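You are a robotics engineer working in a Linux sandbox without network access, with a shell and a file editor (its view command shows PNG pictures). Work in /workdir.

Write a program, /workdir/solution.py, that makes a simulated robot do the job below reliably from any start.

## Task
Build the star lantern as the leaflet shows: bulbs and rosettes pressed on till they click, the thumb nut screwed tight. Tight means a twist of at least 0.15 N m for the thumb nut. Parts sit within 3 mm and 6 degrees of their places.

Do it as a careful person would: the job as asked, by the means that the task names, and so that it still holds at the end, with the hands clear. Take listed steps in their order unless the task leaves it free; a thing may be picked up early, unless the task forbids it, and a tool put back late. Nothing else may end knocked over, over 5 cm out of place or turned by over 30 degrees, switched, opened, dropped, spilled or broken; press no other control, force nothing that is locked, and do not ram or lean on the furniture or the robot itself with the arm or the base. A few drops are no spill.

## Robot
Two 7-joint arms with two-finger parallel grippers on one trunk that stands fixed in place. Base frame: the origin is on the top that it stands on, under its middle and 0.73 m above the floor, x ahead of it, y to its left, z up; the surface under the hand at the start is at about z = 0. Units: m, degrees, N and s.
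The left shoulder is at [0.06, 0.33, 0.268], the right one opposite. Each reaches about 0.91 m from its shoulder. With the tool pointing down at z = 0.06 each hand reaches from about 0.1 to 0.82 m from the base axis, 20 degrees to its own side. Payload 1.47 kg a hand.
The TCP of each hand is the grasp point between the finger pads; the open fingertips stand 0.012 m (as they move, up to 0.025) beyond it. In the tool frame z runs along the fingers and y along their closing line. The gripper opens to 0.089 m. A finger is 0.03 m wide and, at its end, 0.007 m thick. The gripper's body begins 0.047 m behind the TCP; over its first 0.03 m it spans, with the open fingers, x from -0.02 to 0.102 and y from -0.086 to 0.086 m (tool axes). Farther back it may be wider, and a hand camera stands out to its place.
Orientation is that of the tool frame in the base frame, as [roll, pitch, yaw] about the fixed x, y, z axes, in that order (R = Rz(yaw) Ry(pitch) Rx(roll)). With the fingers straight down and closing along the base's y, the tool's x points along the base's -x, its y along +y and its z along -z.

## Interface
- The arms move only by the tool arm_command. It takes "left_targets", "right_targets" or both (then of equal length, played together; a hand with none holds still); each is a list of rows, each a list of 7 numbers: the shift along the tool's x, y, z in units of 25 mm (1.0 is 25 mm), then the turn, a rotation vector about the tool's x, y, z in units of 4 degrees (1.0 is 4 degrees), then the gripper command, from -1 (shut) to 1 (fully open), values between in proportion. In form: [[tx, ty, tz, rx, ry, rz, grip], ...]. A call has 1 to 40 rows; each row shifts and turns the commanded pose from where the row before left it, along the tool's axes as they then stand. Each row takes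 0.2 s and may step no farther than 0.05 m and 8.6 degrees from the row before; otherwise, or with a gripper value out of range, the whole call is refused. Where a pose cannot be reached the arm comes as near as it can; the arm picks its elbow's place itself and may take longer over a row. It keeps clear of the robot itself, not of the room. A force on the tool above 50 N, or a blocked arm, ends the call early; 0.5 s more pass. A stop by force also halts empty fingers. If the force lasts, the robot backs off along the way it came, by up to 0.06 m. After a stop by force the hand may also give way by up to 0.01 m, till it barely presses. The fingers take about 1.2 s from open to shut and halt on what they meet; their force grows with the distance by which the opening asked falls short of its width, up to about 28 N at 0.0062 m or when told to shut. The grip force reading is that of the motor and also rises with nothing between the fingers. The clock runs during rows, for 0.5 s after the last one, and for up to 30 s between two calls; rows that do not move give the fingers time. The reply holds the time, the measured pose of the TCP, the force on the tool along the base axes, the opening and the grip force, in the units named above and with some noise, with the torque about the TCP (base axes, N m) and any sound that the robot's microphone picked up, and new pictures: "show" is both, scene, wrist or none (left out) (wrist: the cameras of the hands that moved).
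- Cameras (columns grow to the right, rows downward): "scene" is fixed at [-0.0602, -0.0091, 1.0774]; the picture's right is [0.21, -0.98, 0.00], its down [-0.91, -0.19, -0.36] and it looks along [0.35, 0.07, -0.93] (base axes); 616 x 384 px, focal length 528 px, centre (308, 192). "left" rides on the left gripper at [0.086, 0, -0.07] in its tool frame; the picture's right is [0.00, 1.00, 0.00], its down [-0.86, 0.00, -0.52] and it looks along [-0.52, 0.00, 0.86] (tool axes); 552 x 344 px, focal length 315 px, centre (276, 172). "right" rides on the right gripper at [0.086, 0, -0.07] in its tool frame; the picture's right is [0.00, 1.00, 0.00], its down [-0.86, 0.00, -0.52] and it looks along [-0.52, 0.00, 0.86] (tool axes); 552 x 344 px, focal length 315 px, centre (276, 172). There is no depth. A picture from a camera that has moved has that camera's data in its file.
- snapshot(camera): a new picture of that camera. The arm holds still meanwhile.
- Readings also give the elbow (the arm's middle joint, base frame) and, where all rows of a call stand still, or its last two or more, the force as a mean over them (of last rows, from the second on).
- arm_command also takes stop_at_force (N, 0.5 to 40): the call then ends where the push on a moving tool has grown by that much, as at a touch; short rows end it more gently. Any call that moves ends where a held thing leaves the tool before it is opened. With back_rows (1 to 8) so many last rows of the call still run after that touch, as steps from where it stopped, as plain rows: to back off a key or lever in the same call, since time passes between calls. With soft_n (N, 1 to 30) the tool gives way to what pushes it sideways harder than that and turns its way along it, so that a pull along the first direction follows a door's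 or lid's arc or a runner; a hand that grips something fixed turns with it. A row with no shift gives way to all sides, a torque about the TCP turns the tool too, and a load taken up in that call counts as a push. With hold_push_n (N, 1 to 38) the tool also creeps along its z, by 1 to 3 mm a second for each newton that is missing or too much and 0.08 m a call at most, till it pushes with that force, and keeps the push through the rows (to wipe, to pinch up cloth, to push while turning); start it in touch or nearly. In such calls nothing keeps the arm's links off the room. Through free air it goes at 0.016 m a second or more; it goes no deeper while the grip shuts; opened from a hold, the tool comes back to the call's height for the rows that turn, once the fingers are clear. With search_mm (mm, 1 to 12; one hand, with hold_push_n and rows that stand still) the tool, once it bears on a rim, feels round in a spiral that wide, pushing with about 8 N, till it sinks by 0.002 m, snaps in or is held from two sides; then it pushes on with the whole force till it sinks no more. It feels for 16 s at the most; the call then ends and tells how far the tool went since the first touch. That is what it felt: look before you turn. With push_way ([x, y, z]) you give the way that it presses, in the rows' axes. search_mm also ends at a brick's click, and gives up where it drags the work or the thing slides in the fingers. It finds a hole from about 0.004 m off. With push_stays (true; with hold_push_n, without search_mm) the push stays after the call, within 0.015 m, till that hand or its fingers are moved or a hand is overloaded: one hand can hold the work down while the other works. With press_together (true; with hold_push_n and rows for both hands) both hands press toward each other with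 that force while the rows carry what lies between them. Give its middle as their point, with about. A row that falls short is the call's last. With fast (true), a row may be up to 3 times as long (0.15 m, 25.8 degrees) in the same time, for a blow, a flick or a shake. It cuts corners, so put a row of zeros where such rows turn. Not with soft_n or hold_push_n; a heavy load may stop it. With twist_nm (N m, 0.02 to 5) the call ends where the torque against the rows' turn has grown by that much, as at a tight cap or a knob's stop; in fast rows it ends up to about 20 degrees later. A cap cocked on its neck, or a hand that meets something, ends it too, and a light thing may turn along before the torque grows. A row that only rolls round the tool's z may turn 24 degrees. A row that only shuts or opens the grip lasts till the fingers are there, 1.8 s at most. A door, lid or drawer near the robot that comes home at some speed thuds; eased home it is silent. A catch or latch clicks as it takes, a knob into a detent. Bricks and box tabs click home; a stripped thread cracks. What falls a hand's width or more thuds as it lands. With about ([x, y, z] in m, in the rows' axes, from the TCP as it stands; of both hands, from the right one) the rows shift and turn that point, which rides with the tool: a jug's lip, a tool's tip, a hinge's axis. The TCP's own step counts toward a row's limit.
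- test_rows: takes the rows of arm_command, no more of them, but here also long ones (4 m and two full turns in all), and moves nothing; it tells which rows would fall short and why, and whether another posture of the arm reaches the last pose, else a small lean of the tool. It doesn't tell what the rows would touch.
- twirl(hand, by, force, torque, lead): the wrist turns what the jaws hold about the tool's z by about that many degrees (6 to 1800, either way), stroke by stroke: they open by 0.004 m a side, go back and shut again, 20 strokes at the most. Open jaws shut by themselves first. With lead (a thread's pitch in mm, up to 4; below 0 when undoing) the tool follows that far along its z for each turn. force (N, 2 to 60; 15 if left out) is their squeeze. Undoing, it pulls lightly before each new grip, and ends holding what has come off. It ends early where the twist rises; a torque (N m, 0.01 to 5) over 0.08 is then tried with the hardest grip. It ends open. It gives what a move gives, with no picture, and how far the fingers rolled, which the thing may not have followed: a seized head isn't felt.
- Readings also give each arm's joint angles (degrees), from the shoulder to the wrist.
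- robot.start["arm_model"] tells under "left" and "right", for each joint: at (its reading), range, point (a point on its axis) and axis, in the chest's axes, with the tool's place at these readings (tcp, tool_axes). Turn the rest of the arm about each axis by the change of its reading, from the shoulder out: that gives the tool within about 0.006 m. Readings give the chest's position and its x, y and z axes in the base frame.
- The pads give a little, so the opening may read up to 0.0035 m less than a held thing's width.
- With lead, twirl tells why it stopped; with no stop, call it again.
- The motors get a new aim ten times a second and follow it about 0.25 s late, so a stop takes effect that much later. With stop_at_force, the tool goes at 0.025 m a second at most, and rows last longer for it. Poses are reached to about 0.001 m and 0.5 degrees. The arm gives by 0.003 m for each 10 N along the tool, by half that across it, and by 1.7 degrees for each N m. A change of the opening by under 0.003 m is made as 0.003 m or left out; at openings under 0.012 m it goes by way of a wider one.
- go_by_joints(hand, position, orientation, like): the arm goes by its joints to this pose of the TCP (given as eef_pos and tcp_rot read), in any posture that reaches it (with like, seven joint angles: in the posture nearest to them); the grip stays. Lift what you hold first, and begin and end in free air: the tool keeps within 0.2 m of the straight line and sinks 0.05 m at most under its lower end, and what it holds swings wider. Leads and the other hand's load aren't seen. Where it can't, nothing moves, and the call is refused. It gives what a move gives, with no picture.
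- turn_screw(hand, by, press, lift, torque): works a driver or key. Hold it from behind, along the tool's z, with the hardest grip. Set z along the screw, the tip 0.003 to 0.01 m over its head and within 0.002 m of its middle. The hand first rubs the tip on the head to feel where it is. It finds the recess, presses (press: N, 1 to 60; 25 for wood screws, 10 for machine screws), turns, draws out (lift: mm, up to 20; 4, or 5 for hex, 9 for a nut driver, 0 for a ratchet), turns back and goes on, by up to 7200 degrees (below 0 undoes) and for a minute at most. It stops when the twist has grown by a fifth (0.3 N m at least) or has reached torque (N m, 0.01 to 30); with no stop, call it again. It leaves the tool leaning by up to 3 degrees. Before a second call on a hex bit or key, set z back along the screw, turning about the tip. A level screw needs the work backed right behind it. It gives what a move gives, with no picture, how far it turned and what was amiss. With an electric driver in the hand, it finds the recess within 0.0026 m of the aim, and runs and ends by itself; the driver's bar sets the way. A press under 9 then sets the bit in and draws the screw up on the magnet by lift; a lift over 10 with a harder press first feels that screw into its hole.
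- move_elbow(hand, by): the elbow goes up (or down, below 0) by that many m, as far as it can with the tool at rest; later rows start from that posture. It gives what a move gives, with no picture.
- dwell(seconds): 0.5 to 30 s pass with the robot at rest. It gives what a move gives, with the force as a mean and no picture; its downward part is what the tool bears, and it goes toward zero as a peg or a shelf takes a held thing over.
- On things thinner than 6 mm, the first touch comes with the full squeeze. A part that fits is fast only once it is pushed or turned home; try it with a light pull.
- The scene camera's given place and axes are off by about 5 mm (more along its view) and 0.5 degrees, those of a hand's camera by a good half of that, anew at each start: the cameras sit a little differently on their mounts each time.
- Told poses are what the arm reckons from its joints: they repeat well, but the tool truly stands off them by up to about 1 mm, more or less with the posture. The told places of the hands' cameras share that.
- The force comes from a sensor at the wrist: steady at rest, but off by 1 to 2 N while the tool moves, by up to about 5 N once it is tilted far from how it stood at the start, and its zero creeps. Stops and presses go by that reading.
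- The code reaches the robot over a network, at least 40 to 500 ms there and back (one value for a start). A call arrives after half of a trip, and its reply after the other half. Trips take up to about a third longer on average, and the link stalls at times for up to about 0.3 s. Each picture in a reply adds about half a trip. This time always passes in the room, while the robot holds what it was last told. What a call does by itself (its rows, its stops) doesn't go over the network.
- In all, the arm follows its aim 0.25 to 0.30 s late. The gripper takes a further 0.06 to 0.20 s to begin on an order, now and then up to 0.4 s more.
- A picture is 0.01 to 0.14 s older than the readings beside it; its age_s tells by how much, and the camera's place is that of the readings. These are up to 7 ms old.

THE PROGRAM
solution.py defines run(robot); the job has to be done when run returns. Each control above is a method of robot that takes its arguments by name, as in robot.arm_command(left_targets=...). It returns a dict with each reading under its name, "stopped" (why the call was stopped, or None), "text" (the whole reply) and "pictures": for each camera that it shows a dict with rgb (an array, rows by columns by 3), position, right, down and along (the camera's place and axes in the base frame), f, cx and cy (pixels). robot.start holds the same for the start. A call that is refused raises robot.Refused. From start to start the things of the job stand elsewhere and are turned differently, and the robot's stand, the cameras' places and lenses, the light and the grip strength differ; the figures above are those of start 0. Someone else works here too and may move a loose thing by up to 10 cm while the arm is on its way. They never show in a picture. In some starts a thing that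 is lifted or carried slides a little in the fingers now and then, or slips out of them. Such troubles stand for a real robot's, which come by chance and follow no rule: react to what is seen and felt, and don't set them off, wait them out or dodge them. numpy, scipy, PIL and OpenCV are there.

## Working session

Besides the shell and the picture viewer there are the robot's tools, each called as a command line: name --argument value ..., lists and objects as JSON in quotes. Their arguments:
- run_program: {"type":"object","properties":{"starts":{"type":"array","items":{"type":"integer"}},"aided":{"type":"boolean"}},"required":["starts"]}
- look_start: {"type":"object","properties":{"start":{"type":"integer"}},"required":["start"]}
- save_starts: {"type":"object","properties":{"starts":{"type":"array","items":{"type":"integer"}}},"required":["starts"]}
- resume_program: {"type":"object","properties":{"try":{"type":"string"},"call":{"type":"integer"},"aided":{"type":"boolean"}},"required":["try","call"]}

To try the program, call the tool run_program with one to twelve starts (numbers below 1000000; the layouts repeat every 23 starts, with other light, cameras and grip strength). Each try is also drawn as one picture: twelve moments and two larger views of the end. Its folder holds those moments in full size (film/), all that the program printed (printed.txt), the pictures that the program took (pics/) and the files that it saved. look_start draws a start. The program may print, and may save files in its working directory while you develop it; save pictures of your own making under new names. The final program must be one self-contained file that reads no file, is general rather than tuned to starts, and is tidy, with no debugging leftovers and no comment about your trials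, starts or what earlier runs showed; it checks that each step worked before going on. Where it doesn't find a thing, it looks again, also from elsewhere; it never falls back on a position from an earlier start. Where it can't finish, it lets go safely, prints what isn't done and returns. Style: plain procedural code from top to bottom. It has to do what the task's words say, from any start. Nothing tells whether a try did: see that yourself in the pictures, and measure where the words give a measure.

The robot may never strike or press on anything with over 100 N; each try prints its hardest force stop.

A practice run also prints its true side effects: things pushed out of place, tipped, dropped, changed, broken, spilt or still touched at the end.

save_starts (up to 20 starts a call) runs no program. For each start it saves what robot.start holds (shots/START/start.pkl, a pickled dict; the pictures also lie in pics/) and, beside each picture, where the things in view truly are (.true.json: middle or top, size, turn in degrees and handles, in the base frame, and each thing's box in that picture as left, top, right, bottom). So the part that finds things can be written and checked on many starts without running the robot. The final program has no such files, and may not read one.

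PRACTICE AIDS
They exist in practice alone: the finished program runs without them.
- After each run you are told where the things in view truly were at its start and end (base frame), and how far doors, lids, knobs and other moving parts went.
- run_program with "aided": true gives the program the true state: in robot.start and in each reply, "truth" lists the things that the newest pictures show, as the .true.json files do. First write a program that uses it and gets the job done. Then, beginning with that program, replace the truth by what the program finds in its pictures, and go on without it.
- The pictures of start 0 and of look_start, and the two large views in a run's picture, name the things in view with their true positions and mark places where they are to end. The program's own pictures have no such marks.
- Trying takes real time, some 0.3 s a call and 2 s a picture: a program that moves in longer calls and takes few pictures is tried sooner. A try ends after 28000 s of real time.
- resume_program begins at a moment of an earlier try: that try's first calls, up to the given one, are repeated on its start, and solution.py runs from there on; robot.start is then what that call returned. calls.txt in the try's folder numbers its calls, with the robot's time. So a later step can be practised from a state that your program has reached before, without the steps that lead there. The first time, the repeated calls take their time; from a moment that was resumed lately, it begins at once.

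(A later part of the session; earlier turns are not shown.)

```bash
cd /workdir && ls && wc -l src/*.py && cat src/1_head.py && cat src/2_arm.py
```

```text
arm0.pkl
arm1.pkl
build.sh
cal.pkl
dev.py
e1.py
ed.py
ex1.py
ex10.py
ex2.py
ex3.py
ex4.py
ex5.py
ex6.py
ex7.py
ex8.py
ex9.py
exlib.py
kin.py
lg.sh
mont.py
pics
resume.py
runs
shots
sm.sh
solution.py
src
start0
stats.py
t1.py
t10.py
t11.py
t12.py
t13.py
t14.py
t15.py
t16.py
t17.py
t18.py
t19.py
t2.py
t20.py
t21.py
t22.py
t23.py
t24.py
t25.py
t26.py
t27.py
t3.py
t4.py
t5.py
t6.py
t7.py
t8.py
t9.py
v
viz.py
  118 src/1_head.py
  324 src/2_arm.py
  333 src/3_vision.py
  473 src/4_job.py
   77 src/9_debug.py
 1325 total
"""Builds the star lantern: bulbs, star points, rosettes, centre disc and thumb nut, in that order.

Everything is found with the hand cameras, which are first calibrated on the lantern frame.
Lengths are in metres and angles in degrees. A thing's pose is (x, y, z, yaw, pitch, roll) of its foot.
"""
import cv2
import numpy as np
from scipy.optimize import least_squares
from scipy.spatial.transform import Rotation as Rot

# ---------------------------------------------------------------- what is known beforehand

SIDE = {'left': 1, 'right': -1}
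OTHER = {'left': 'right', 'right': 'left'}
UP = np.array([0., 0, 1])
FULL_OPENING = 0.0888
CAMERA_AT = np.array([0.086, 0, -0.07])
FINGER_WIDTH = 0.03
TRAVEL_HEIGHT = 0.14
TAKING_PLAY, LEAVING_PLAY = 0.011, 0.007  # how much wider than a part the jaws open

FRAME_RADIUS, PLATE_TOP, STUD_TOP = 0.115, 0.006, 0.058
LEAFLET_WIDTH, LEAFLET_DEPTH, LEAFLET_HEIGHT, LEAFLET_LEAN = 0.42, 0.193, 0.265, 0.153
SOCKET_LENGTH, BULB_LENGTH, FIN_LENGTH = 0.009, 0.018, 0.024
THREAD_PITCH = 0.0013
TWIST_AIMED_AT, TWIST_ACCEPTED = 0.28, 0.2  # N m, both well over the 0.15 that counts as tight

# For each kind of part, in the leaflet's order:
#   profile  (radius, height) pairs of a round part       width   what the jaws close on
#   hold     the fingertips' height over its foot         seat    (radius, bearing, height) on the frame
#   entry    how far over its seat it may first touch     engaged how near its seat it comes once it has found it
KINDS = {
    'bulb': dict(count=5, colour='green', clicks=True, width=0.014, hold=0.003, seat=(0.048, 0, 0.011), entry=0.006, engaged=0.0035,
                 profile=[(0.007, 0), (0.007, SOCKET_LENGTH), (0.0066, 0.0132), (0.0051, 0.0157), (0.0025, 0.0178)]),
    'star point': dict(count=5, colour='red', clicks=False, width=0.010, hold=0.028, seat=(0.053, 0, 0.006), entry=0.027, engaged=0.002,
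                       corners=[(-0.038, 0.0095), (-0.0146, 0.0263), (0.0542, 0.0001)], body=0.0266, top=0.039),
    'rosette': dict(count=5, colour='green', clicks=True, width=0.036, hold=0.003, seat=(0.088, 36, 0.006), entry=0.008, engaged=0.005,
                    profile=[(0.0182, 0), (0.019, 0.0111), (0.004, 0.017)]),
    'centre disc': dict(count=1, colour='gold', clicks=False, width=0.054, hold=0.003, seat=(0, 0, 0.0335), entry=0.025, engaged=0.002,
                        profile=[(0.027, 0), (0.027, 0.0107), (0.025, 0.012)]),
    'thumb nut': dict(count=1, colour='gold', clicks=False, width=0.026, hold=0.006, seat=(0, 0, 0.0455), entry=0.013, engaged=0.01,
                      profile=[(0.0136, 0), (0.0134, 0.018), (0.004, 0.023)]),
}

# ---------------------------------------------------------------- what is learnt while working

LINK = {}    # the robot, its newest readings and the sounds heard
ARM = {}     # for each hand: its kinematics, commanded pose, opening and camera correction
SCENE = {}   # the frame, the leaflet, the loose parts, other things, and the seats that are filled


# ---------------------------------------------------------------- geometry

def wrap(angle):
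    return (np.asarray(angle) + 180) % 360 - 180


def bearing(vector):
    return np.degrees(np.arctan2(vector[..., 1], vector[..., 0]))


def toward(angle):
    """Level unit vectors with these bearings."""
    angle = np.radians(angle)
    return np.stack([np.cos(angle), np.sin(angle), 0 * angle], -1)


def apart(a, b):
    return np.linalg.norm(np.subtract(a[:2], b[:2]))


def turned(yaw, pitch=0, roll=0):
    return Rot.from_euler('ZYX', [yaw, pitch, roll], degrees=True).as_matrix()


def pointing(heading, tilt=0):
    """Tool axes with the camera on the side of `heading` and the fingers swung that way by `tilt` from straight down."""
    return turned(heading, -tilt, 180)


def placed(pose, points):
    return np.asarray(points) @ turned(*pose[3:]).T + pose[:3]


def shape(kind):
    """Points whose convex hull is the part's body."""
    spec = KINDS[kind]
    if 'corners' in spec:
        return np.array([(x, s * y, z) for x, y in spec['corners'] for s in (1, -1) for z in (0, spec['body'])])
    return np.vstack([r * toward(np.arange(0, 360, 10)) + z * UP for r, z in spec['profile']])


def lying(pose):
    return abs(pose[4]) > 45


def seat_pose(kind, number, frame=None):
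    radius, angle, height = KINDS[kind]['seat']
    angle += 72 * number
    frame = SCENE['frame'] if frame is None else frame
    return np.array([*placed(frame, radius * toward(angle) + height * UP), frame[3] + angle, 0, 0])


def frame_outline():
    """Points along the edges of the frame's top face, with their outward normals."""
    rim, inner, pad = toward(np.arange(8, 65, 2)), toward(np.r_[7:28:2, 45:66:2]), toward(np.r_[91:182:10, -109:-18:10])
    points = [FRAME_RADIUS * rim, 0.104 * inner, 0.088 * toward(36) + 0.016 * pad]
    normals = [rim, -inner, pad]
    for side in (1, -1):
        corner = 0.0483 * toward(36 * side)
        flank = np.array([0.114, 0, 0]) - corner
        points += [np.linspace(0.058, 0.070, 5)[:, None] * toward(36) + side * 0.006 * toward(126),
                   corner + np.linspace(0.2, 0.75, 14)[:, None] * flank]
        normals += [[side * toward(126)] * 5, [toward(bearing(flank) + 90 * side)] * 14]
    fifths = [turned(72 * k).T for k in range(5)]
    return (np.vstack([np.vstack(points) @ f for f in fifths]) + PLATE_TOP * UP,
            np.vstack([np.vstack(normals) @ f for f in fifths]))


# ---------------------------------------------------------------- the arms' kinematics

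def tool_pose(hand):
    reply = LINK['reply']
    return np.array(reply[hand + '_eef_pos']), Rot.from_euler('xyz', reply[hand + '_tcp_rot'], degrees=True).as_matrix()


def load_pose(hand):
    """Where the held part is now, going by where it sat in the fingers when they took it."""
    (p, R), load = tool_pose(hand), ARM[hand]['load']
    axes = R @ load['axes']
    if axes[2, 2] > 0.99:
        return np.r_[p + R @ load['at'], Rot.from_matrix(axes).as_euler('ZYX', degrees=True)]
    return np.r_[p + R @ load['at'], bearing(axes[:, 1]) - 90, np.degrees(np.arctan2(-axes[2, 0], axes[2, 2])), 0]


def joints(hand):
    return np.array(LINK['reply'][hand + '_joint angles'])


def wrist_angle(hand):
    """The last joint's angle, counted about the tool's z."""
    return joints(hand)[6] * np.sign(ARM[hand]['axes'][6] @ ARM[hand]['tool axes'][:, 2])


def tip_length(opening):
    """How far the fingertips stand beyond the TCP; they swing on links as the jaws move."""
    return np.sqrt(0.0547 ** 2 - (opening / 2 - 0.0094) ** 2) - 0.0297


def forward(hand, q):
    """For each row of joint angles: the TCP, the tool's axes, and each joint's point and axis."""
    arm, q = ARM[hand], np.atleast_2d(q)
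    R, shift = np.tile(np.eye(3), (len(q), 1, 1)), np.zeros((len(q), 3))
    points, axes = [], []
    for j in range(7):
        points.append(R @ arm['points'][j] + shift)
        axes.append(R @ arm['axes'][j])
        R = R @ Rot.from_rotvec(np.outer(q[:, j] - arm['at'][j], arm['axes'][j]), degrees=True).as_matrix()
        shift = points[-1] - R @ arm['points'][j]
    return R @ arm['tcp'] + shift, R @ arm['tool axes'], np.stack(points, 1), np.stack(axes, 1)


def postures(hand, p, R, seed=None):
    """Elbow-up joint angles for many tool poses at once, and which of the poses they reach."""
    arm = ARM[hand]
    low, high = arm['range'][:, 0] + 5, arm['range'][:, 1] - 5
    if seed is None:
        seed = np.tile([0., 10, 0, 115, 0, 55, 0], (len(p), 1))
        seed[:, 0] = arm['axes'][0, 2] * bearing(p - 0.2 * R[:, :, 2] - arm['points'][0])
        _, start, _, axes = forward(hand, seed)
        seed[:, 6] = axes[:, 6, 2] * wrap(bearing(R[:, :, 1]) - bearing(start[:, :, 1]))
    q = seed
    for i in range(50):
        q = np.clip(q, low, high)
        tcp, tool, points, axes = forward(hand, q)
        miss = np.hstack([p - tcp, 0.25 * Rot.from_matrix(R @ tool.transpose(0, 2, 1)).as_rotvec()])
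        J = np.concatenate([np.cross(axes, tcp[:, None] - points), 0.25 * axes], 2)
        pull = np.radians(np.clip(q, low + 10, high - 10) - q * [1, 1, 1.3, 1, 1, 1, 1]) * (0.3 if i < 35 else 0)
        rest = miss - np.einsum('nji,nj->ni', J, pull)
        step = pull + (J @ np.linalg.solve(J.transpose(0, 2, 1) @ J + 2e-4 * np.eye(6), rest[..., None]))[..., 0]
        q = q + np.degrees(step / np.maximum(1, np.abs(step).max(1, keepdims=True) / 0.3))
    return np.clip(q, low, high), np.linalg.norm(miss, axis=1) < 5e-4


def body_balls(hand, q, opening, laden=False):
    """Balls that fill the arm from the shoulder to the fingertips: their centres for each posture, and their radii."""
    tcp, tool, points, axes = forward(hand, q)
    shoulder, elbow, wrist = points[:, 1], points[:, 3], points[:, 5]
    _, out2, upper, out4, fore, out6, _ = -SIDE[hand] * axes.transpose(1, 0, 2)
    balls = [(shoulder, 0.06), (shoulder - 0.07 * UP, 0.055), (shoulder + 0.075 * out2, 0.06),
             (shoulder + 0.075 * out2 + 0.07 * upper, 0.05), (shoulder + 0.03 * out2 + 0.13 * upper, 0.06),
             (shoulder + 0.2 * upper, 0.05), (elbow, 0.058), (elbow - 0.065 * out4, 0.055),
             (wrist - 0.27 * fore - 0.06 * out4, 0.05), (wrist - 0.22 * fore - 0.02 * out4, 0.052),
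             (wrist - 0.16 * fore, 0.046), (wrist - 0.1 * fore + 0.015 * out6, 0.046),
             (wrist - 0.05 * fore + 0.055 * out6, 0.035), (wrist + 0.055 * out6, 0.045), (wrist, 0.048)]
    half, tip = opening / 2, tip_length(opening)
    finger = [(0, 0.02, -0.1, 0.038), (0, 0.03, -0.068, 0.027), (0, half + 0.025, -0.06, 0.022),
              (0, half + 0.02, tip - 0.064, 0.02)]
    finger += [(x, half + 0.0065, tip - z, 0.009) for x in (-0.009, 0.009) for z in (0.04, 0.025)]
    finger += [(x, half + 0.0035, tip - z, 0.0045) for x in (-0.0115, 0, 0.0115) for z in (0.013, 0.005)]
    hand_balls = [(0, 0, -0.25, 0.048), (0, 0, -0.19, 0.045), (0, 0, -0.135, 0.042), (0.06, 0, -0.1, 0.018), (*CAMERA_AT, 0.026)]
    hand_balls += [(x, side * y, z, r) for x, y, z, r in finger for side in (1, -1)]
    hand_balls += [(x, 0, 0.035, 0.02) for x in (-0.04, 0, 0.04) if laden]
    balls += [(tcp + tool @ ball[:3], ball[3]) for ball in hand_balls]
    return np.stack([centre for centre, _ in balls], 1), np.array([radius for _, radius in balls])


def posts_of(kind, pose):
    """Upright cylinders (x, y, radius, top) that cover a part."""
    if kind == 'star point':
        body = [(x, 0.0205 - 0.36 * x, KINDS[kind]['body']) for x in (-0.014, 0.002, 0.016, 0.028, 0.038, 0.046, 0.052)]
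        fin = [(x, 0.006, KINDS[kind]['top']) for x in (-0.007, 0, 0.007)]
        return [(*placed(pose, [x, 0, 0])[:2], radius, pose[2] + top) for x, radius, top in body + fin]
    body = placed(pose, shape(kind))
    centre = (body.max(0) + body.min(0))[:2] / 2
    return [(*centre, np.linalg.norm(body[:, :2] - centre, axis=1).max(), body[:, 2].max())]


def posts(ignore=None):
    """Upright cylinders for everything known to stand on the table."""
    found = [(0, 0, 0.05, 0.11), (-0.07, 0, 0.045, 0.11)]
    for arm in ARM.values():
        found += [(*arm['points'][0, :2], 0.064, 0.012), (*arm['points'][0, :2], 0.055, 0.22)]
    if SCENE['frame'] is not None:
        found.append((*SCENE['frame'][:2], 0.005, STUD_TOP))
    for part in SCENE['loose']:
        found += posts_of(part['kind'], part['pose']) if part is not ignore else []
    for kind, number in SCENE['filled']:
        found += posts_of(kind, seat_pose(kind, number)) if (kind, number) != ignore else []
    return np.array(found + [(*thing, 0.035) for thing in SCENE['others']])


def room_to_robot(hand, balls, other_posture):
    """For each posture, the room between the arm and its own shoulder, the other arm and the camera mast."""
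    centres, radii = balls
    own = np.linalg.norm(centres[:, 12:, None] - centres[:, None, :6], axis=3) - radii[:6] - radii[12:, None] - 0.005
    fixed, sizes = body_balls(OTHER[hand], other_posture, ARM[OTHER[hand]]['opening'])
    mast = np.linspace([0, 0, 0.1], [-0.17, 0, 0.8], 15)
    fixed, sizes = np.vstack([fixed[0], mast]), np.r_[sizes + 0.01, [0.035] * 14, 0.15]
    rest = np.linalg.norm(centres[:, :, None] - fixed, axis=3) - sizes - radii[:, None]
    return np.minimum(own.min((1, 2)), rest.min((1, 2)))


def room_to_bases(hand, q):
    """For each posture, the room between the hand and the arms' bases. The robot reckons it with the jaws wide open."""
    centres, radii = body_balls(hand, q, FULL_OPENING)
    bases = np.array([arm['points'][0, :2] for arm in ARM.values()])
    aside = np.linalg.norm(centres[:, 15:, None, :2] - bases, axis=3).min(2) - 0.053
    return (np.hypot(np.maximum(aside, 0), np.maximum(centres[:, 15:, 2] - 0.2, 0)) - radii[15:]).min(1)


def room_to_things(balls, ignore=None):
    """For each posture, the room between the arm and the table, the things on it and the wall."""
    centres, radii = balls[0][:, 6:], balls[1][6:]
    gaps = [centres[..., 2] + np.where(radii > 0.01, -0.008, 1)]
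    standing = posts(ignore)
    aside = np.linalg.norm(centres[:, :, None, :2] - standing[:, :2], axis=3) - standing[:, 2]
    gaps.append(np.hypot(np.maximum(aside, 0), np.maximum(centres[..., 2:] - standing[:, 3], 0)).min(2))
    if SCENE['leaflet'] is not None:
        axes = turned(SCENE['leaflet'][3])
        behind, across, height = np.moveaxis((centres - SCENE['leaflet'][:3]) @ axes, 2, 0)
        slope = np.arctan2(LEAFLET_HEIGHT, LEAFLET_LEAN)
        before = np.maximum(height * np.cos(slope) - behind * np.sin(slope), height - LEAFLET_HEIGHT)
        gaps.append(np.hypot(np.maximum(before, 0), np.maximum(np.abs(across) - LEAFLET_WIDTH / 2, 0)) - 0.012)
        gaps.append(LEAFLET_LEAN + 0.01 - behind)
        # Beyond the outermost parts the table belongs to other work, which may stand tall.
        spread = ([part['pose'][:2] for part in SCENE['loose']] + SCENE['table'] - SCENE['leaflet'][:2]) @ axes[:2, 1]
        gaps.append(np.maximum(np.minimum(across - min(spread), max(spread) - across) + 0.11, height - 0.29))
        ring = np.linalg.norm(centres[..., :2] - SCENE['frame'][:2], axis=2) - FRAME_RADIUS
        gaps.append(np.hypot(np.maximum(ring, 0), np.maximum(height - 0.02, 0)) + (radii < 0.01))
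    return (np.min(gaps, 0) - radii).min(1)


# ---------------------------------------------------------------- moving

def send(hand, rows, **options):
    """Plays rows of (shift, turn) in the tool's axes, with the hand's present opening."""
    grip = float(np.clip(2 * ARM[hand]['opening'] / FULL_OPENING - 1, -1, 1))
    rows = [(np.asarray(row) / [0.025, 0.025, 0.025, 4, 4, 4]).tolist() + [grip] for row in rows]
    return received(hand, LINK['robot'].arm_command(**{hand + '_targets': rows}, **options))


def received(hand, reply):
    LINK['reply'] = reply
    LINK['clicks'] += any(line.startswith('heard') and ('snap' in line or 'click' in line) for line in reply['text'].split('\n'))
    if reply['stopped'] or np.linalg.norm(tool_pose(hand)[0] - ARM[hand]['aim'][0]) > 0.004 + 0.001 * np.linalg.norm(felt(hand)):
        ARM[hand]['aim'] = tool_pose(hand)
    return reply


def glide(hand, p, R=None, step=0.03, **options):
    """Moves the tool along a straight line. True if it arrives."""
    start, axes = ARM[hand]['aim']
    R = axes if R is None else R
    turn = Rot.from_matrix(axes.T @ R).as_rotvec(degrees=True)
    count = min(int(max(np.linalg.norm(p - start) / step, np.linalg.norm(turn) / 5)) + 1, 40)
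    rows = [np.r_[(p - start) @ axes @ Rot.from_rotvec(turn * i / count, degrees=True).as_matrix(), turn] / count
            for i in range(count)]
    ARM[hand]['aim'] = p, R
    reply = send(hand, rows, **options)
    return not reply['stopped'] and np.linalg.norm(tool_pose(hand)[0] - p) < 0.004


def roll(hand, angle, step, lead=0, **options):
    """Turns the tool about its own axis, advancing by `lead` for each full turn."""
    p, R = ARM[hand]['aim']
    count = int(abs(angle) / step) + 1
    ARM[hand]['aim'] = p + R[:, 2] * lead * angle / 360, R @ turned(angle)
    return send(hand, [np.array([0, 0, lead / 360, 0, 0, 1]) * angle / count] * count, **options)


def rise(hand, height=TRAVEL_HEIGHT):
    p = ARM[hand]['aim'][0]
    return p[2] > height - 0.002 or glide(hand, np.r_[p[:2], height], step=0.015)


def felt(hand):
    return np.array(LINK['reply'][hand + '_contact_force'])


def give(hand):
    """How the tool yields to each newton that it bears down with: outward as well as upward."""
    return 0.00042 * (UP + 0.45 * toward(bearing(ARM[hand]['aim'][0] - ARM[hand]['points'][0])))


def push(hand, force, step=0.003):
    """One move towards bearing down with this force and with none sideways."""
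    now = felt(hand)
    glide(hand, ARM[hand]['aim'][0] + (now[2] - force) * give(hand) + 0.00022 * now * [1, 1, 0], step=step)


def ease_off(hand):
    """Takes all load off the tool."""
    for _ in range(8):
        if abs(felt(hand)[2]) > 2.5 or np.linalg.norm(felt(hand)) > 5:
            push(hand, -np.sign(felt(hand)[2]))
    ARM[hand]['aim'] = tool_pose(hand)


def set_opening(hand, opening):
    """Moves the jaws and returns the width at which they end."""
    if opening != ARM[hand]['opening']:
        ARM[hand]['opening'] = opening
        send(hand, np.zeros((1, 6)))
    return LINK['reply'][hand + '_width']


def swing(hand, q):
    """Goes to a posture by the joints, in free air, and backs off if it is stopped. True if it arrives."""
    (p,), (R,), _, _ = forward(hand, q)
    before = joints(hand)
    orientation = Rot.from_matrix(R).as_euler('xyz', degrees=True)
    try:
        reply = LINK['robot'].go_by_joints(hand=hand, position=p.tolist(), orientation=orientation.tolist(), like=q.tolist())
    except LINK['robot'].Refused:
        return False
    ARM[hand]['aim'] = p, R
    if received(hand, reply)['stopped']:
        back = before - joints(hand)
        (p,), (R,), _, _ = forward(hand, joints(hand) + back * 6 / max(np.abs(back).max(), 6))
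        glide(hand, p, R, step=0.01)
    return not reply['stopped'] and np.linalg.norm(tool_pose(hand)[0] - p) < 0.01


def travel(hand, q):
    """Goes to a posture on a clear way, over raised postures if need be. True if it arrives."""
    now = joints(hand)
    if np.abs(q - now).max() < 10 and np.ptp(forward(hand, [now, q])[0], axis=0).max() < 0.003:
        return True
    first, last = (np.array([end[0], -20, 0, 112, 0, 88, end[6]]) for end in (now, q))
    arches = [[(now + q) / 2 * (1 - lift) + (first + last) / 2 * lift, q] for lift in (0.25, 0.5, 1)]
    for route in ([q], *arches, [last, q], [first, q], [first, last, q]):
        way = np.vstack([np.linspace(a, b, 20) for a, b in zip([now] + route, route)])
        balls = body_balls(hand, way, LINK['reply'][hand + '_width'], ARM[hand]['load'] is not None)
        room = np.minimum(room_to_things(balls), room_to_robot(hand, balls, joints(OTHER[hand])))
        height = forward(hand, way)[0][:, 2]
        if height.min() > min(TRAVEL_HEIGHT - 0.01, *height[[0, -1]]) - 0.005 and room.min() > min(0.012, *room[[0, -1]]) - 0.002:
            return all(swing(hand, posture) for posture in route)
    return False


def parking_posture(hand, outward):
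    """The arm folded high over its base and turned `outward` from straight ahead."""
    return np.array([ARM[hand]['axes'][0, 2] * SIDE[hand] * outward, -38, 0, 120, 0, 98, 0])


def ranked(plans, ignore=None):
    """The plans that the arms can follow with room to spare, best first.

    A plan has a hand, an opening, a cost, and tool poses that are joined by straight lines.
    """
    usable = []
    for hand, opening in sorted({(plan['hand'], plan['opening']) for plan in plans}):
        mine = [plan for plan in plans if (plan['hand'], plan['opening']) == (hand, opening)]
        path, reached = [], True
        for stage in zip(*[plan['poses'] for plan in mine]):
            q, ok = postures(hand, np.array([p for p, _ in stage]), np.array([R for _, R in stage]), path[-1] if path else None)
            path.append(q)
            reached &= ok & (np.abs(q - path[0]).max(1) < 60)
        path = np.array(path)
        to_limit = np.minimum(path - ARM[hand]['range'][:, 0], ARM[hand]['range'][:, 1] - path).min((0, 2))
        strain = np.maximum(0, 1 - to_limit / 25) + np.maximum(0, 1 - path[..., 5].min(0) / 20)
        strain += np.abs(path[..., 2]).max(0) / 40 + np.abs(path[0] - joints(hand)).max(1) / 600
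        balls = body_balls(hand, path.reshape(-1, 7), opening)
        parkings = [parking_posture(OTHER[hand], outward) for outward in (55, 20, 130)]
        to_bases = room_to_bases(hand, path.reshape(-1, 7))
        strain += 5 * np.maximum(0, 1 - to_bases.reshape(len(path), -1).min(0) / 0.045)
        rooms = [np.minimum(room_to_things(balls, ignore), to_bases)]
        rooms += [room_to_robot(hand, balls, parked) for parked in parkings]
        rooms = np.reshape(rooms, (len(rooms), len(path), -1)).min(1)
        crowding = np.where(rooms > 0, 1.5 * np.maximum(0, 1 - rooms / 0.02) + np.maximum(0, 1 - rooms / 0.004), np.inf)
        bother = crowding[1:] + [[0.1 * i + 0.2 * (np.abs(parked - joints(OTHER[hand])).max() > 5)] for i, parked in enumerate(parkings)]
        cost = strain + crowding[0] + bother.min(0)
        usable += [dict(mine[i], q=path[0, i], parked=parkings[bother[:, i].argmin()], cost=mine[i]['cost'] + cost[i])
                   for i in np.flatnonzero(reached & np.isfinite(cost))]
    return sorted(usable, key=lambda plan: plan['cost'])


def in_reach(hand, poses):
    """Asks the robot whether straight lines through these poses can be followed."""
    rows, grip = [], 2 * ARM[hand]['opening'] / FULL_OPENING - 1
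    for (start, axes), (p, R) in zip([ARM[hand]['aim']] + poses, poses):
        turn = Rot.from_matrix(axes.T @ R).as_rotvec(degrees=True)
        rows.append(np.r_[(p - start) @ axes / 0.025, turn / 4, grip].tolist())
    return 'fall short' not in LINK['robot'].test_rows(**{hand + '_targets': rows})['text']


def begin(plans, ignore=None):
    """Parks the idle arm and takes the other to the first pose of the best plan that works. Returns that plan or None."""
    tried = []
    for plan in ranked(plans, ignore):
        hand = plan['hand']
        if len(tried) > 15 or any(hand == old['hand'] and np.abs(plan['q'] - old['q']).max() < 12 for old in tried):
            continue
        tried.append(plan)
        if ARM[hand]['load'] is None:
            set_opening(hand, plan['opening'])
        parked = travel(OTHER[hand], plan['parked']) or (travel(hand, parking_posture(hand, 0)) and travel(OTHER[hand], plan['parked']))
        if parked and travel(hand, plan['q']) and in_reach(hand, plan['poses']):
            return plan
    return None
```

```bash
cd /workdir && cat src/3_vision.py
```

```text
# ---------------------------------------------------------------- pictures

def camera(view):
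    """The camera's corrected place and axes (rows: right, down, along)."""
    fix = ARM[view['hand']]['camera fix']
    return view['place'] + fix[:3] @ view['axes'], Rot.from_rotvec(fix[3:], degrees=True).as_matrix() @ view['axes']


def project(view, points):
    place, axes = camera(view)
    seen = (points - place) @ axes.T
    return view['f'] * seen[..., :2] / np.maximum(seen[..., 2:], 0.01) + view['centre']


def on_plane(view, pixels, height):
    place, axes = camera(view)
    flat = (pixels - view['centre']) / view['f']
    rays = flat @ axes[:2] + axes[2]
    return place + rays * (height - place[2]) / np.minimum(rays[..., 2:], -0.01)


def sample(image, pixels, smooth=cv2.INTER_LINEAR):
    """The image's values at these pixels, 0 outside it."""
    grid = np.clip(pixels, -1e4, 1e4).astype(np.float32).reshape(-1, pixels.shape[-2], 2)
    return cv2.remap(image, grid, None, smooth).reshape(pixels.shape[:-1] + image.shape[2:])


def hull(pixels):
    return cv2.convexHull(np.asarray(pixels, np.float32))[:, 0]


def paint(mask, pixels, value):
    cv2.fillConvexPoly(mask, np.round(hull(pixels)).astype(np.int32), value)


def make_view(hand, reply):
    """A hand camera's picture with its colour classes and the mask of what the fingers leave free."""
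    picture = reply['pictures'][hand]
    axes = Rot.from_matrix([picture['right'], picture['down'], picture['along']]).as_matrix()
    view = dict(hand=hand, place=np.array(picture['position']), axes=axes, f=picture['f'],
                centre=np.array([picture['cx'], picture['cy']]) - 0.5)
    rgb = cv2.GaussianBlur(picture['rgb'].astype(np.float32), (0, 0), 0.7) + 1
    coarse = rgb[::4, ::4].reshape(-1, 3)
    tints = coarse / coarse.mean(1, keepdims=True)
    spread = np.ptp(tints, axis=1)
    view['rgb'] = rgb = rgb / np.median(tints[spread <= max(0.25, spread.min())], 0)
    view['grey'] = rgb.mean(2)
    hue, saturation, value = cv2.split(cv2.cvtColor(rgb, cv2.COLOR_RGB2HSV))
    vivid = saturation * value / (value + 10)
    view['green'] = np.float32((hue > 85) & (hue < 175) & (vivid > 0.2))
    view['red'] = np.float32(((hue < 20) | (hue > 330)) & (vivid > 0.24))
    view['gold'] = np.float32((hue >= 20) & (hue < 68) & (vivid > 0.33))
    view['blue'] = np.float32((hue > 200) & (hue < 250) & (vivid > 0.45))
    view['coloured'] = view['green'] + view['red'] + view['gold']
    view['red'] = np.maximum(view['red'], view['gold'] * cv2.dilate(view['red'], np.ones((7, 7))))  # with its gold trim

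    p, R = tool_pose(hand)
    half = reply[hand + '_width'] / 2
    tip = tip_length(2 * half)
    free = np.ones(hue.shape, np.float32)
    for side in (1, -1):
        for x, thick, end in ((0.0155, 0.0075, tip), (0.0155, 0.014, tip - 0.016), (0.019, 0.04, tip - 0.046)):
            box = np.array([(a, side * b, c) for a in (-x, x) for b in (half, half + thick) for c in (-0.05, end)])
            paint(free, project(view, p + box @ R.T), 0)
    view['free'] = cv2.erode(free, np.ones((5, 5)), borderValue=0)
    view['held'] = [(ARM[hand]['load']['kind'], load_pose(hand))] if ARM[hand]['load'] else []
    return view


def find_edges(view, colour, pixels, normals, reach):
    """Where, along each normal, a thing of this colour ends. Returns the edges, which were found and which are in sight."""
    steps = np.arange(-reach - 2.5, reach + 2.6, 0.5)
    spots = pixels[:, None] + steps[:, None] * normals[:, None]
    rgb, free = sample(view['rgb'], spots, cv2.INTER_CUBIC), sample(view['free'], spots) > 0.99
    change = np.linalg.norm(rgb[:, 5:-3] - rgb[:, 3:-5], axis=2)
    if colour == 'white':
        grey, plain = rgb.mean(2), sample(view['coloured'], spots) < 0.1
        gate = (grey[:, :-8] > 1.15 * grey[:, 8:]) & plain[:, :-8] & plain[:, 8:]
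    else:
        member = sample(view[colour], spots)
        gate = member[:, :-8] - member[:, 8:] > 0.4
    before, here, after = change[:, :-2], change[:, 1:-1], change[:, 2:]
    strength = here * ((gate & free[:, :-8] & free[:, 8:])[:, 1:-1] & (here >= before) & (here >= after))
    best = np.arange(len(pixels)), strength.argmax(1)
    bend = np.minimum(before[best] - 2 * here[best] + after[best], -1e-6)
    offset = steps[best[1] + 5] + np.clip(0.25 * (before[best] - after[best]) / bend, -0.5, 0.5)
    middle = len(steps) // 2
    return pixels + offset[:, None] * normals, strength[best] > 4, free[:, middle - 5] & free[:, middle + 5]


def image_normals(view, points, along, outward):
    """Unit normals in the picture for edges that run `along`, on their `outward` side."""
    pixels = project(view, points)
    normals = (project(view, points + 1e-4 * along) - pixels)[:, ::-1] * [1, -1]
    normals /= np.linalg.norm(normals, axis=1, keepdims=True) + 1e-12
    return normals * np.sign(np.sum((project(view, points + 1e-4 * outward) - pixels) * normals, 1, keepdims=True))


def covered(view, frame):
    """The mask of what the held part and the parts on the frame hide, with a margin."""
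    mask = np.zeros_like(view['free'])
    for kind, pose in [(kind, seat_pose(kind, number, frame)) for kind, number in SCENE['filled']] + view['held']:
        paint(mask, project(view, placed(pose, shape(kind))), 1)
    return cv2.dilate(mask, np.ones((7, 7)))


def outline(view, kind, pose):
    """The edges that the thing makes in this view, as (colour inside, points in its own axes, normals in the picture)."""
    R = turned(*pose[3:])
    if kind == 'frame':
        points, outward = frame_outline()
        world = placed(pose, points)
        normals = image_normals(view, world, np.cross(UP, outward) @ R.T, outward @ R.T)
        wall = np.sum((project(view, world - PLATE_TOP * UP) - project(view, world)) * normals, 1)
        sharp = ((wall < 0.3) | (wall > 3.5)) & (sample(covered(view, pose), project(view, world)) == 0)
        return [('white', points[sharp], normals[sharp])]
    body = shape(kind)
    pixels = project(view, placed(pose, body))
    order = cv2.convexHull(pixels.astype(np.float32), returnPoints=False)[:, 0]
    following = np.roll(order, -1)
    sides = pixels[following] - pixels[order]
    lengths = np.linalg.norm(sides, axis=1)
    where = np.interp((np.arange(90) + 0.5) / 90, np.r_[0, lengths.cumsum()] / lengths.sum(), np.arange(len(order) + 1))
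    i, share = where.astype(int), where[:, None] % 1
    points = body[order[i]] * (1 - share) + body[following[i]] * share
    normals = (sides / lengths[:, None])[i, ::-1] * [1, -1]
    if kind == 'bulb':
        radial = toward(np.arange(0, 360, 8))
        seam = KINDS[kind]['width'] / 2 * radial + SOCKET_LENGTH * UP
        sight = (camera(view)[0] - pose[:3]) @ R
        front = radial @ sight > 0.15 * np.linalg.norm(sight)
        across = image_normals(view, placed(pose, seam), np.cross(UP, radial) @ R.T, R[:, 2])
        socket, glass = points[:, 2] < SOCKET_LENGTH - 0.0005, points[:, 2] > SOCKET_LENGTH + 0.001
        groups = [('green', points[socket], normals[socket]), ('green', seam[front], across[front]),
                  ('white', points[glass], normals[glass])]
        return [group for group in groups if len(group[1])]
    return [(KINDS[kind]['colour'], points, normals)]


def fit(views, kind, guess, doubt, reach=10, camera_doubt=None):
    """Fits a thing's outline to the pictures' edges; `doubt` tells how unsure each number of the guessed pose is.

    With `camera_doubt` the camera's correction is fitted too. Returns the pose and the share of the outline that fits.
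    """
    arm = ARM[views[0]['hand']]
    x = np.zeros(6 if camera_doubt is None else 12)

    def misses(x, matches):
        if camera_doubt is not None:
            arm['camera fix'] = x[6:] * camera_doubt
        pose = guess + x[:6] * doubt
        return np.concatenate([np.sum((project(view, placed(pose, points)) - edges) * normals, 1)
                               for view, points, edges, normals in matches])

    def costs(x, matches, scale):
        miss = misses(x, matches)
        return np.r_[np.sign(miss) * np.sqrt(np.log1p((miss / scale) ** 2)) * scale, 0.7 * x]

    for span in (reach, reach, 5, 3, 2):
        matches, in_sight, pose = [], 0, guess + x[:6] * doubt
        for view in views:
            for colour, points, normals in outline(view, kind, pose):
                edges, found, visible = find_edges(view, colour, project(view, placed(pose, points)), normals, span)
                matches.append((view, points[found], edges[found], normals[found]))
                in_sight += np.sum(visible | found)
        x = least_squares(costs, x, args=(matches, span / 4), max_nfev=15).x
    return guess + x[:6] * doubt, np.sum(np.abs(misses(x, matches)) < 1.2) / max(in_sight, 20)


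def contrast(view, points, outward, step):
    """How much brighter the picture is just inside these edge points than just outside; 0 where they are hidden."""
    inside, outside = project(view, points - step * outward), project(view, points + step * outward)
    ratio = np.log((sample(view['grey'], inside) + 1) / (sample(view['grey'], outside) + 1))
    return np.clip(ratio, -0.35, 0.35) * (sample(view['free'], inside) * sample(view['free'], outside) > 0.99)


def find_frame(views):
    """The frame's pose from the view that shows it best, or None."""
    cell = 0.002
    radius = cell * np.hypot(*np.mgrid[-64:65, -64:65])
    ring, around = np.abs(radius - 0.110) < 0.004, np.abs(radius - 0.122) < 0.004
    template = np.float32(ring / ring.sum() - around / around.sum())
    x, y = np.mgrid[0:0.8:cell, -0.55:0.55:cell]
    plane = np.stack([x, y, 0 * x + PLATE_TOP], -1)
    points, outward = frame_outline()
    eye = toward(np.arange(-90, 91, 15))
    angles = np.arange(0, 360, 1.5)
    turns = np.array([turned(a).T for a in angles])
    best, best_score = None, 0
    for view in views:
        pixels = project(view, plane)
        seen = sample(view['free'], pixels) > 0.99
        white = np.log(sample(view['rgb'].min(2), pixels) + 1)
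        raised = np.clip(cv2.morphologyEx(np.where(seen, white, 6), cv2.MORPH_TOPHAT, np.ones((13, 13))), 0, 0.3) * seen
        response = cv2.filter2D(np.float32(raised), -1, template)
        centre = plane[np.unravel_index(response.argmax(), response.shape)] - PLATE_TOP * UP
        if response.max() < 0.08:
            continue
        spokes = np.abs(contrast(view, centre + points @ turns, outward @ turns, 0.003)).mean(1)
        hanger = centre + (0.012 * eye + [0.121, 0, PLATE_TOP]) @ turns
        hanger = np.max([contrast(v, hanger, eye @ turns, 0.004).mean(1) for v in views], 0)
        guess = np.array([*centre, angles[np.argmax(spokes + 0.2 * hanger)], 0, 0])
        pose, share = fit([view], 'frame', guess, np.array([0.01, 0.01, 0.003, 3, 0, 0]), reach=5)
        if share > 0.35 and share * response.max() > best_score:
            best, best_score = pose, share * response.max()
    return best


def find_leaflet(views):
    """The pose of the middle of the leaflet's lower edge, its x axis pointing behind it, or None."""
    half, t = LEAFLET_WIDTH / 2, np.linspace(0.03, 0.97, 16)[:, None]
    rise, across = np.array([LEAFLET_LEAN, 0, LEAFLET_HEIGHT]), np.array([0., 1, 0])
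    points = np.vstack([(2 * t - 1) * half * across, half * across + t * rise / 2, -half * across + t * rise / 2])
    outward = np.repeat([-rise / np.linalg.norm(rise), across, -across], len(t), 0)
    best, score = np.r_[SCENE['frame'][:2] + [0.2, 0], 0], 0
    for spans, counts, step in (((0.15, 0.25, 24), (26, 35, 17), 0.01), ((0.012, 0.016, 3), (9, 9, 9), 0.004)):
        grid = np.meshgrid(*[np.linspace(-s, s, n) for s, n in zip(spans, counts)])
        trials = best + np.stack(grid, -1).reshape(-1, 3)
        turns = Rot.from_euler('z', -trials[:, 2:], degrees=True).as_matrix()
        edges, normals = points @ turns + (trials * [1, 1, 0])[:, None], outward @ turns
        scores = sum(contrast(view, edges, normals, step).mean(1) for view in views)
        best, score = trials[scores.argmax()], scores.max()
    return np.array([best[0], best[1], 0, best[2], 0, 0]) if score > 0.25 else None


def open_table(view):
    """The mask of where loose parts can be seen."""
    mask = view['free'].copy()
    section = ((-0.005, 0), (LEAFLET_DEPTH, 0), (LEAFLET_LEAN, LEAFLET_HEIGHT + 0.005))
    wedge = [(x, side * (LEAFLET_WIDTH / 2 + 0.003), z) for x, z in section for side in (1, -1)]
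    paint(mask, project(view, placed(SCENE['leaflet'], wedge)), 0)
    return mask * (1 - covered(view, SCENE['frame']))


def middle_of(polygon):
    m = cv2.moments(polygon)
    return np.array([m['m10'], m['m01']]) / max(m['m00'], 1e-9)


def blobs(view, colour, table):
    """The convex outlines of this colour's patches that lie wholly in sight."""
    mask = cv2.morphologyEx(view[colour], cv2.MORPH_CLOSE, np.ones((3, 3)) if view['place'][2] > 0.3 else np.ones((7, 7)))
    contours, _ = cv2.findContours(np.uint8(mask * table), cv2.RETR_EXTERNAL, cv2.CHAIN_APPROX_NONE)
    inner = cv2.erode(table, np.ones((3, 3)), borderValue=0)
    whole = [c[:, 0] for c in contours if len(c) >= 8 and inner[c[:, 0, 1], c[:, 0, 0]].mean() > 0.85]
    return [hull(np.vstack([c + d for d in ((0.3, 0), (-0.3, 0), (0, 0.3), (0, -0.3))])) for c in whole]


def match_blob(view, kind, blob):
    """The resting pose in which a part of this kind looks most like the blob, and how alike they are (0 to 1)."""
    body, centre, area = shape(kind), middle_of(blob), cv2.contourArea(blob)
    best, best_score = None, 0
    for yaw in range(0, 360, 6 if kind == 'star point' else 360):
        pose = np.array([0., 0, 0, yaw, 0, 0])
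        middle = placed(pose, body).mean(0)
        spot = on_plane(view, centre, middle[2])
        pose[:3] += spot - middle
        pose[:3] += spot - on_plane(view, middle_of(hull(project(view, placed(pose, body)))), middle[2])
        drawn = hull(project(view, placed(pose, body)))
        if not 0.3 < area / max(cv2.contourArea(drawn), 1) < 2.5:
            break
        shared = min(cv2.intersectConvexConvex(drawn, blob)[0], area, cv2.contourArea(drawn))
        score = shared / (area + cv2.contourArea(drawn) - shared)
        if score > best_score:
            best, best_score = pose, score
    return best, best_score


def match_bulb(view, pixel, table):
    """The pose in which a drawn bulb, standing or lying, looks most like the picture near this pixel, and how alike they are."""
    spot, body = on_plane(view, pixel, 0.008), shape('bulb')
    cell = 0.0008 * view['f'] / ((spot - view['place']) @ view['axes'][2])
    grid = pixel + cell * np.stack(np.mgrid[-32:33, -32:33][::-1], -1)
    red, green, _ = np.moveaxis(np.log(sample(view['rgb'], grid) + 3), 2, 0)
    seen = sample(table, grid) > 0.99
    if seen.mean() < 0.7:
        return None, 0
    patch = np.dstack([np.clip(1.5 * (red - np.median(red[seen])), -0.7, 0.5) * seen, np.clip(1.5 * (green - red), -0.7, 0.7) * seen])
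    radius = KINDS['bulb']['width'] / 2
    best, best_score = None, 0
    for rest in [(0, 0, 0, 0)] + [(radius, yaw, 90, 0) for yaw in range(0, 360, 12)]:
        pose = np.array([0, 0, *rest], float)
        pose[:2] = (spot - placed(pose, BULB_LENGTH / 2 * UP))[:2]
        halves = [(body[body[:, 2] <= SOCKET_LENGTH], (-0.7, 0.7)), (body[body[:, 2] >= SOCKET_LENGTH], (0.5, 0))]
        glass_nearer = (view['place'] - spot) @ turned(*pose[3:])[:, 2] > 0
        drawn = np.zeros((45, 45, 2), np.float32)
        for half, shade in halves if glass_nearer else halves[::-1]:
            paint(drawn, (project(view, placed(pose, half)) - pixel) / cell + 22, shade)
        _, score, _, corner = cv2.minMaxLoc(cv2.matchTemplate(patch, cv2.GaussianBlur(drawn, (0, 0), 1 + 0.6 / cell), cv2.TM_CCOEFF_NORMED))
        if score > best_score:
            pose[:3] += on_plane(view, pixel + cell * (np.array(corner) - 10), 0.008) - spot
            best, best_score = pose, score
    return best, best_score


def find_bulbs(view, table):
    """The bulbs in a view, looked for at green patches and at pale spots of their size."""
    size = view['f'] * KINDS['bulb']['width'] / view['place'][2]
    pale = cv2.morphologyEx(np.log(view['grey']), cv2.MORPH_TOPHAT, np.ones((int(2 * size), int(2 * size)))) > 0.25
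    bulbs = []
    for mask, least in ((view['green'], 0.08), (pale, 0.15)):
        _, _, stats, middles = cv2.connectedComponentsWithStats(np.uint8(mask * table))
        for (_, _, width, height, area), pixel in zip(stats[1:], middles[1:]):
            if area > least * size ** 2 and max(width, height) < 2.2 * size and in_range(view, pixel):
                pose, score = match_bulb(view, pixel, table)
                if score > 0.7 and all(apart(pose, bulb['pose']) > 0.008 for bulb in bulbs):
                    bulbs.append(dict(kind='bulb', pose=pose, score=score))
    return bulbs


def in_range(view, pixel):
    """Whether the table at this pixel is seen steeply enough to judge."""
    return apart(on_plane(view, pixel, 0.01), view['place']) < view['place'][2] + 0.11


def find_parts(view):
    """The kit's parts in a view, as dicts, and other coloured things, as (x, y, radius)."""
    table, parts, others = open_table(view), [], []
    for colour in ('red', 'green', 'gold', 'blue'):
        for blob in blobs(view, colour, table):
            centre = on_plane(view, middle_of(blob), 0.01)
            radius = np.linalg.norm(on_plane(view, blob, 0.01) - centre, axis=1).max()
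            if radius < (0.014 if colour == 'green' else 0.009):
                continue
            paint(table, blob, 0)
            kinds = [kind for kind in KINDS if kind != 'bulb' and KINDS[kind]['colour'] == colour]
            kind, pose, score = max([(kind, *match_blob(view, kind, blob)) for kind in kinds], key=lambda m: m[2], default=(0, 0, 0))
            if in_range(view, middle_of(blob)) and score > 0.72:
                parts.append(dict(kind=kind, pose=pose, score=score))
            elif in_range(view, middle_of(blob)) and 0.016 < radius < 0.045:
                others.append((*centre[:2], radius))
    return parts + find_bulbs(view, table), others
```

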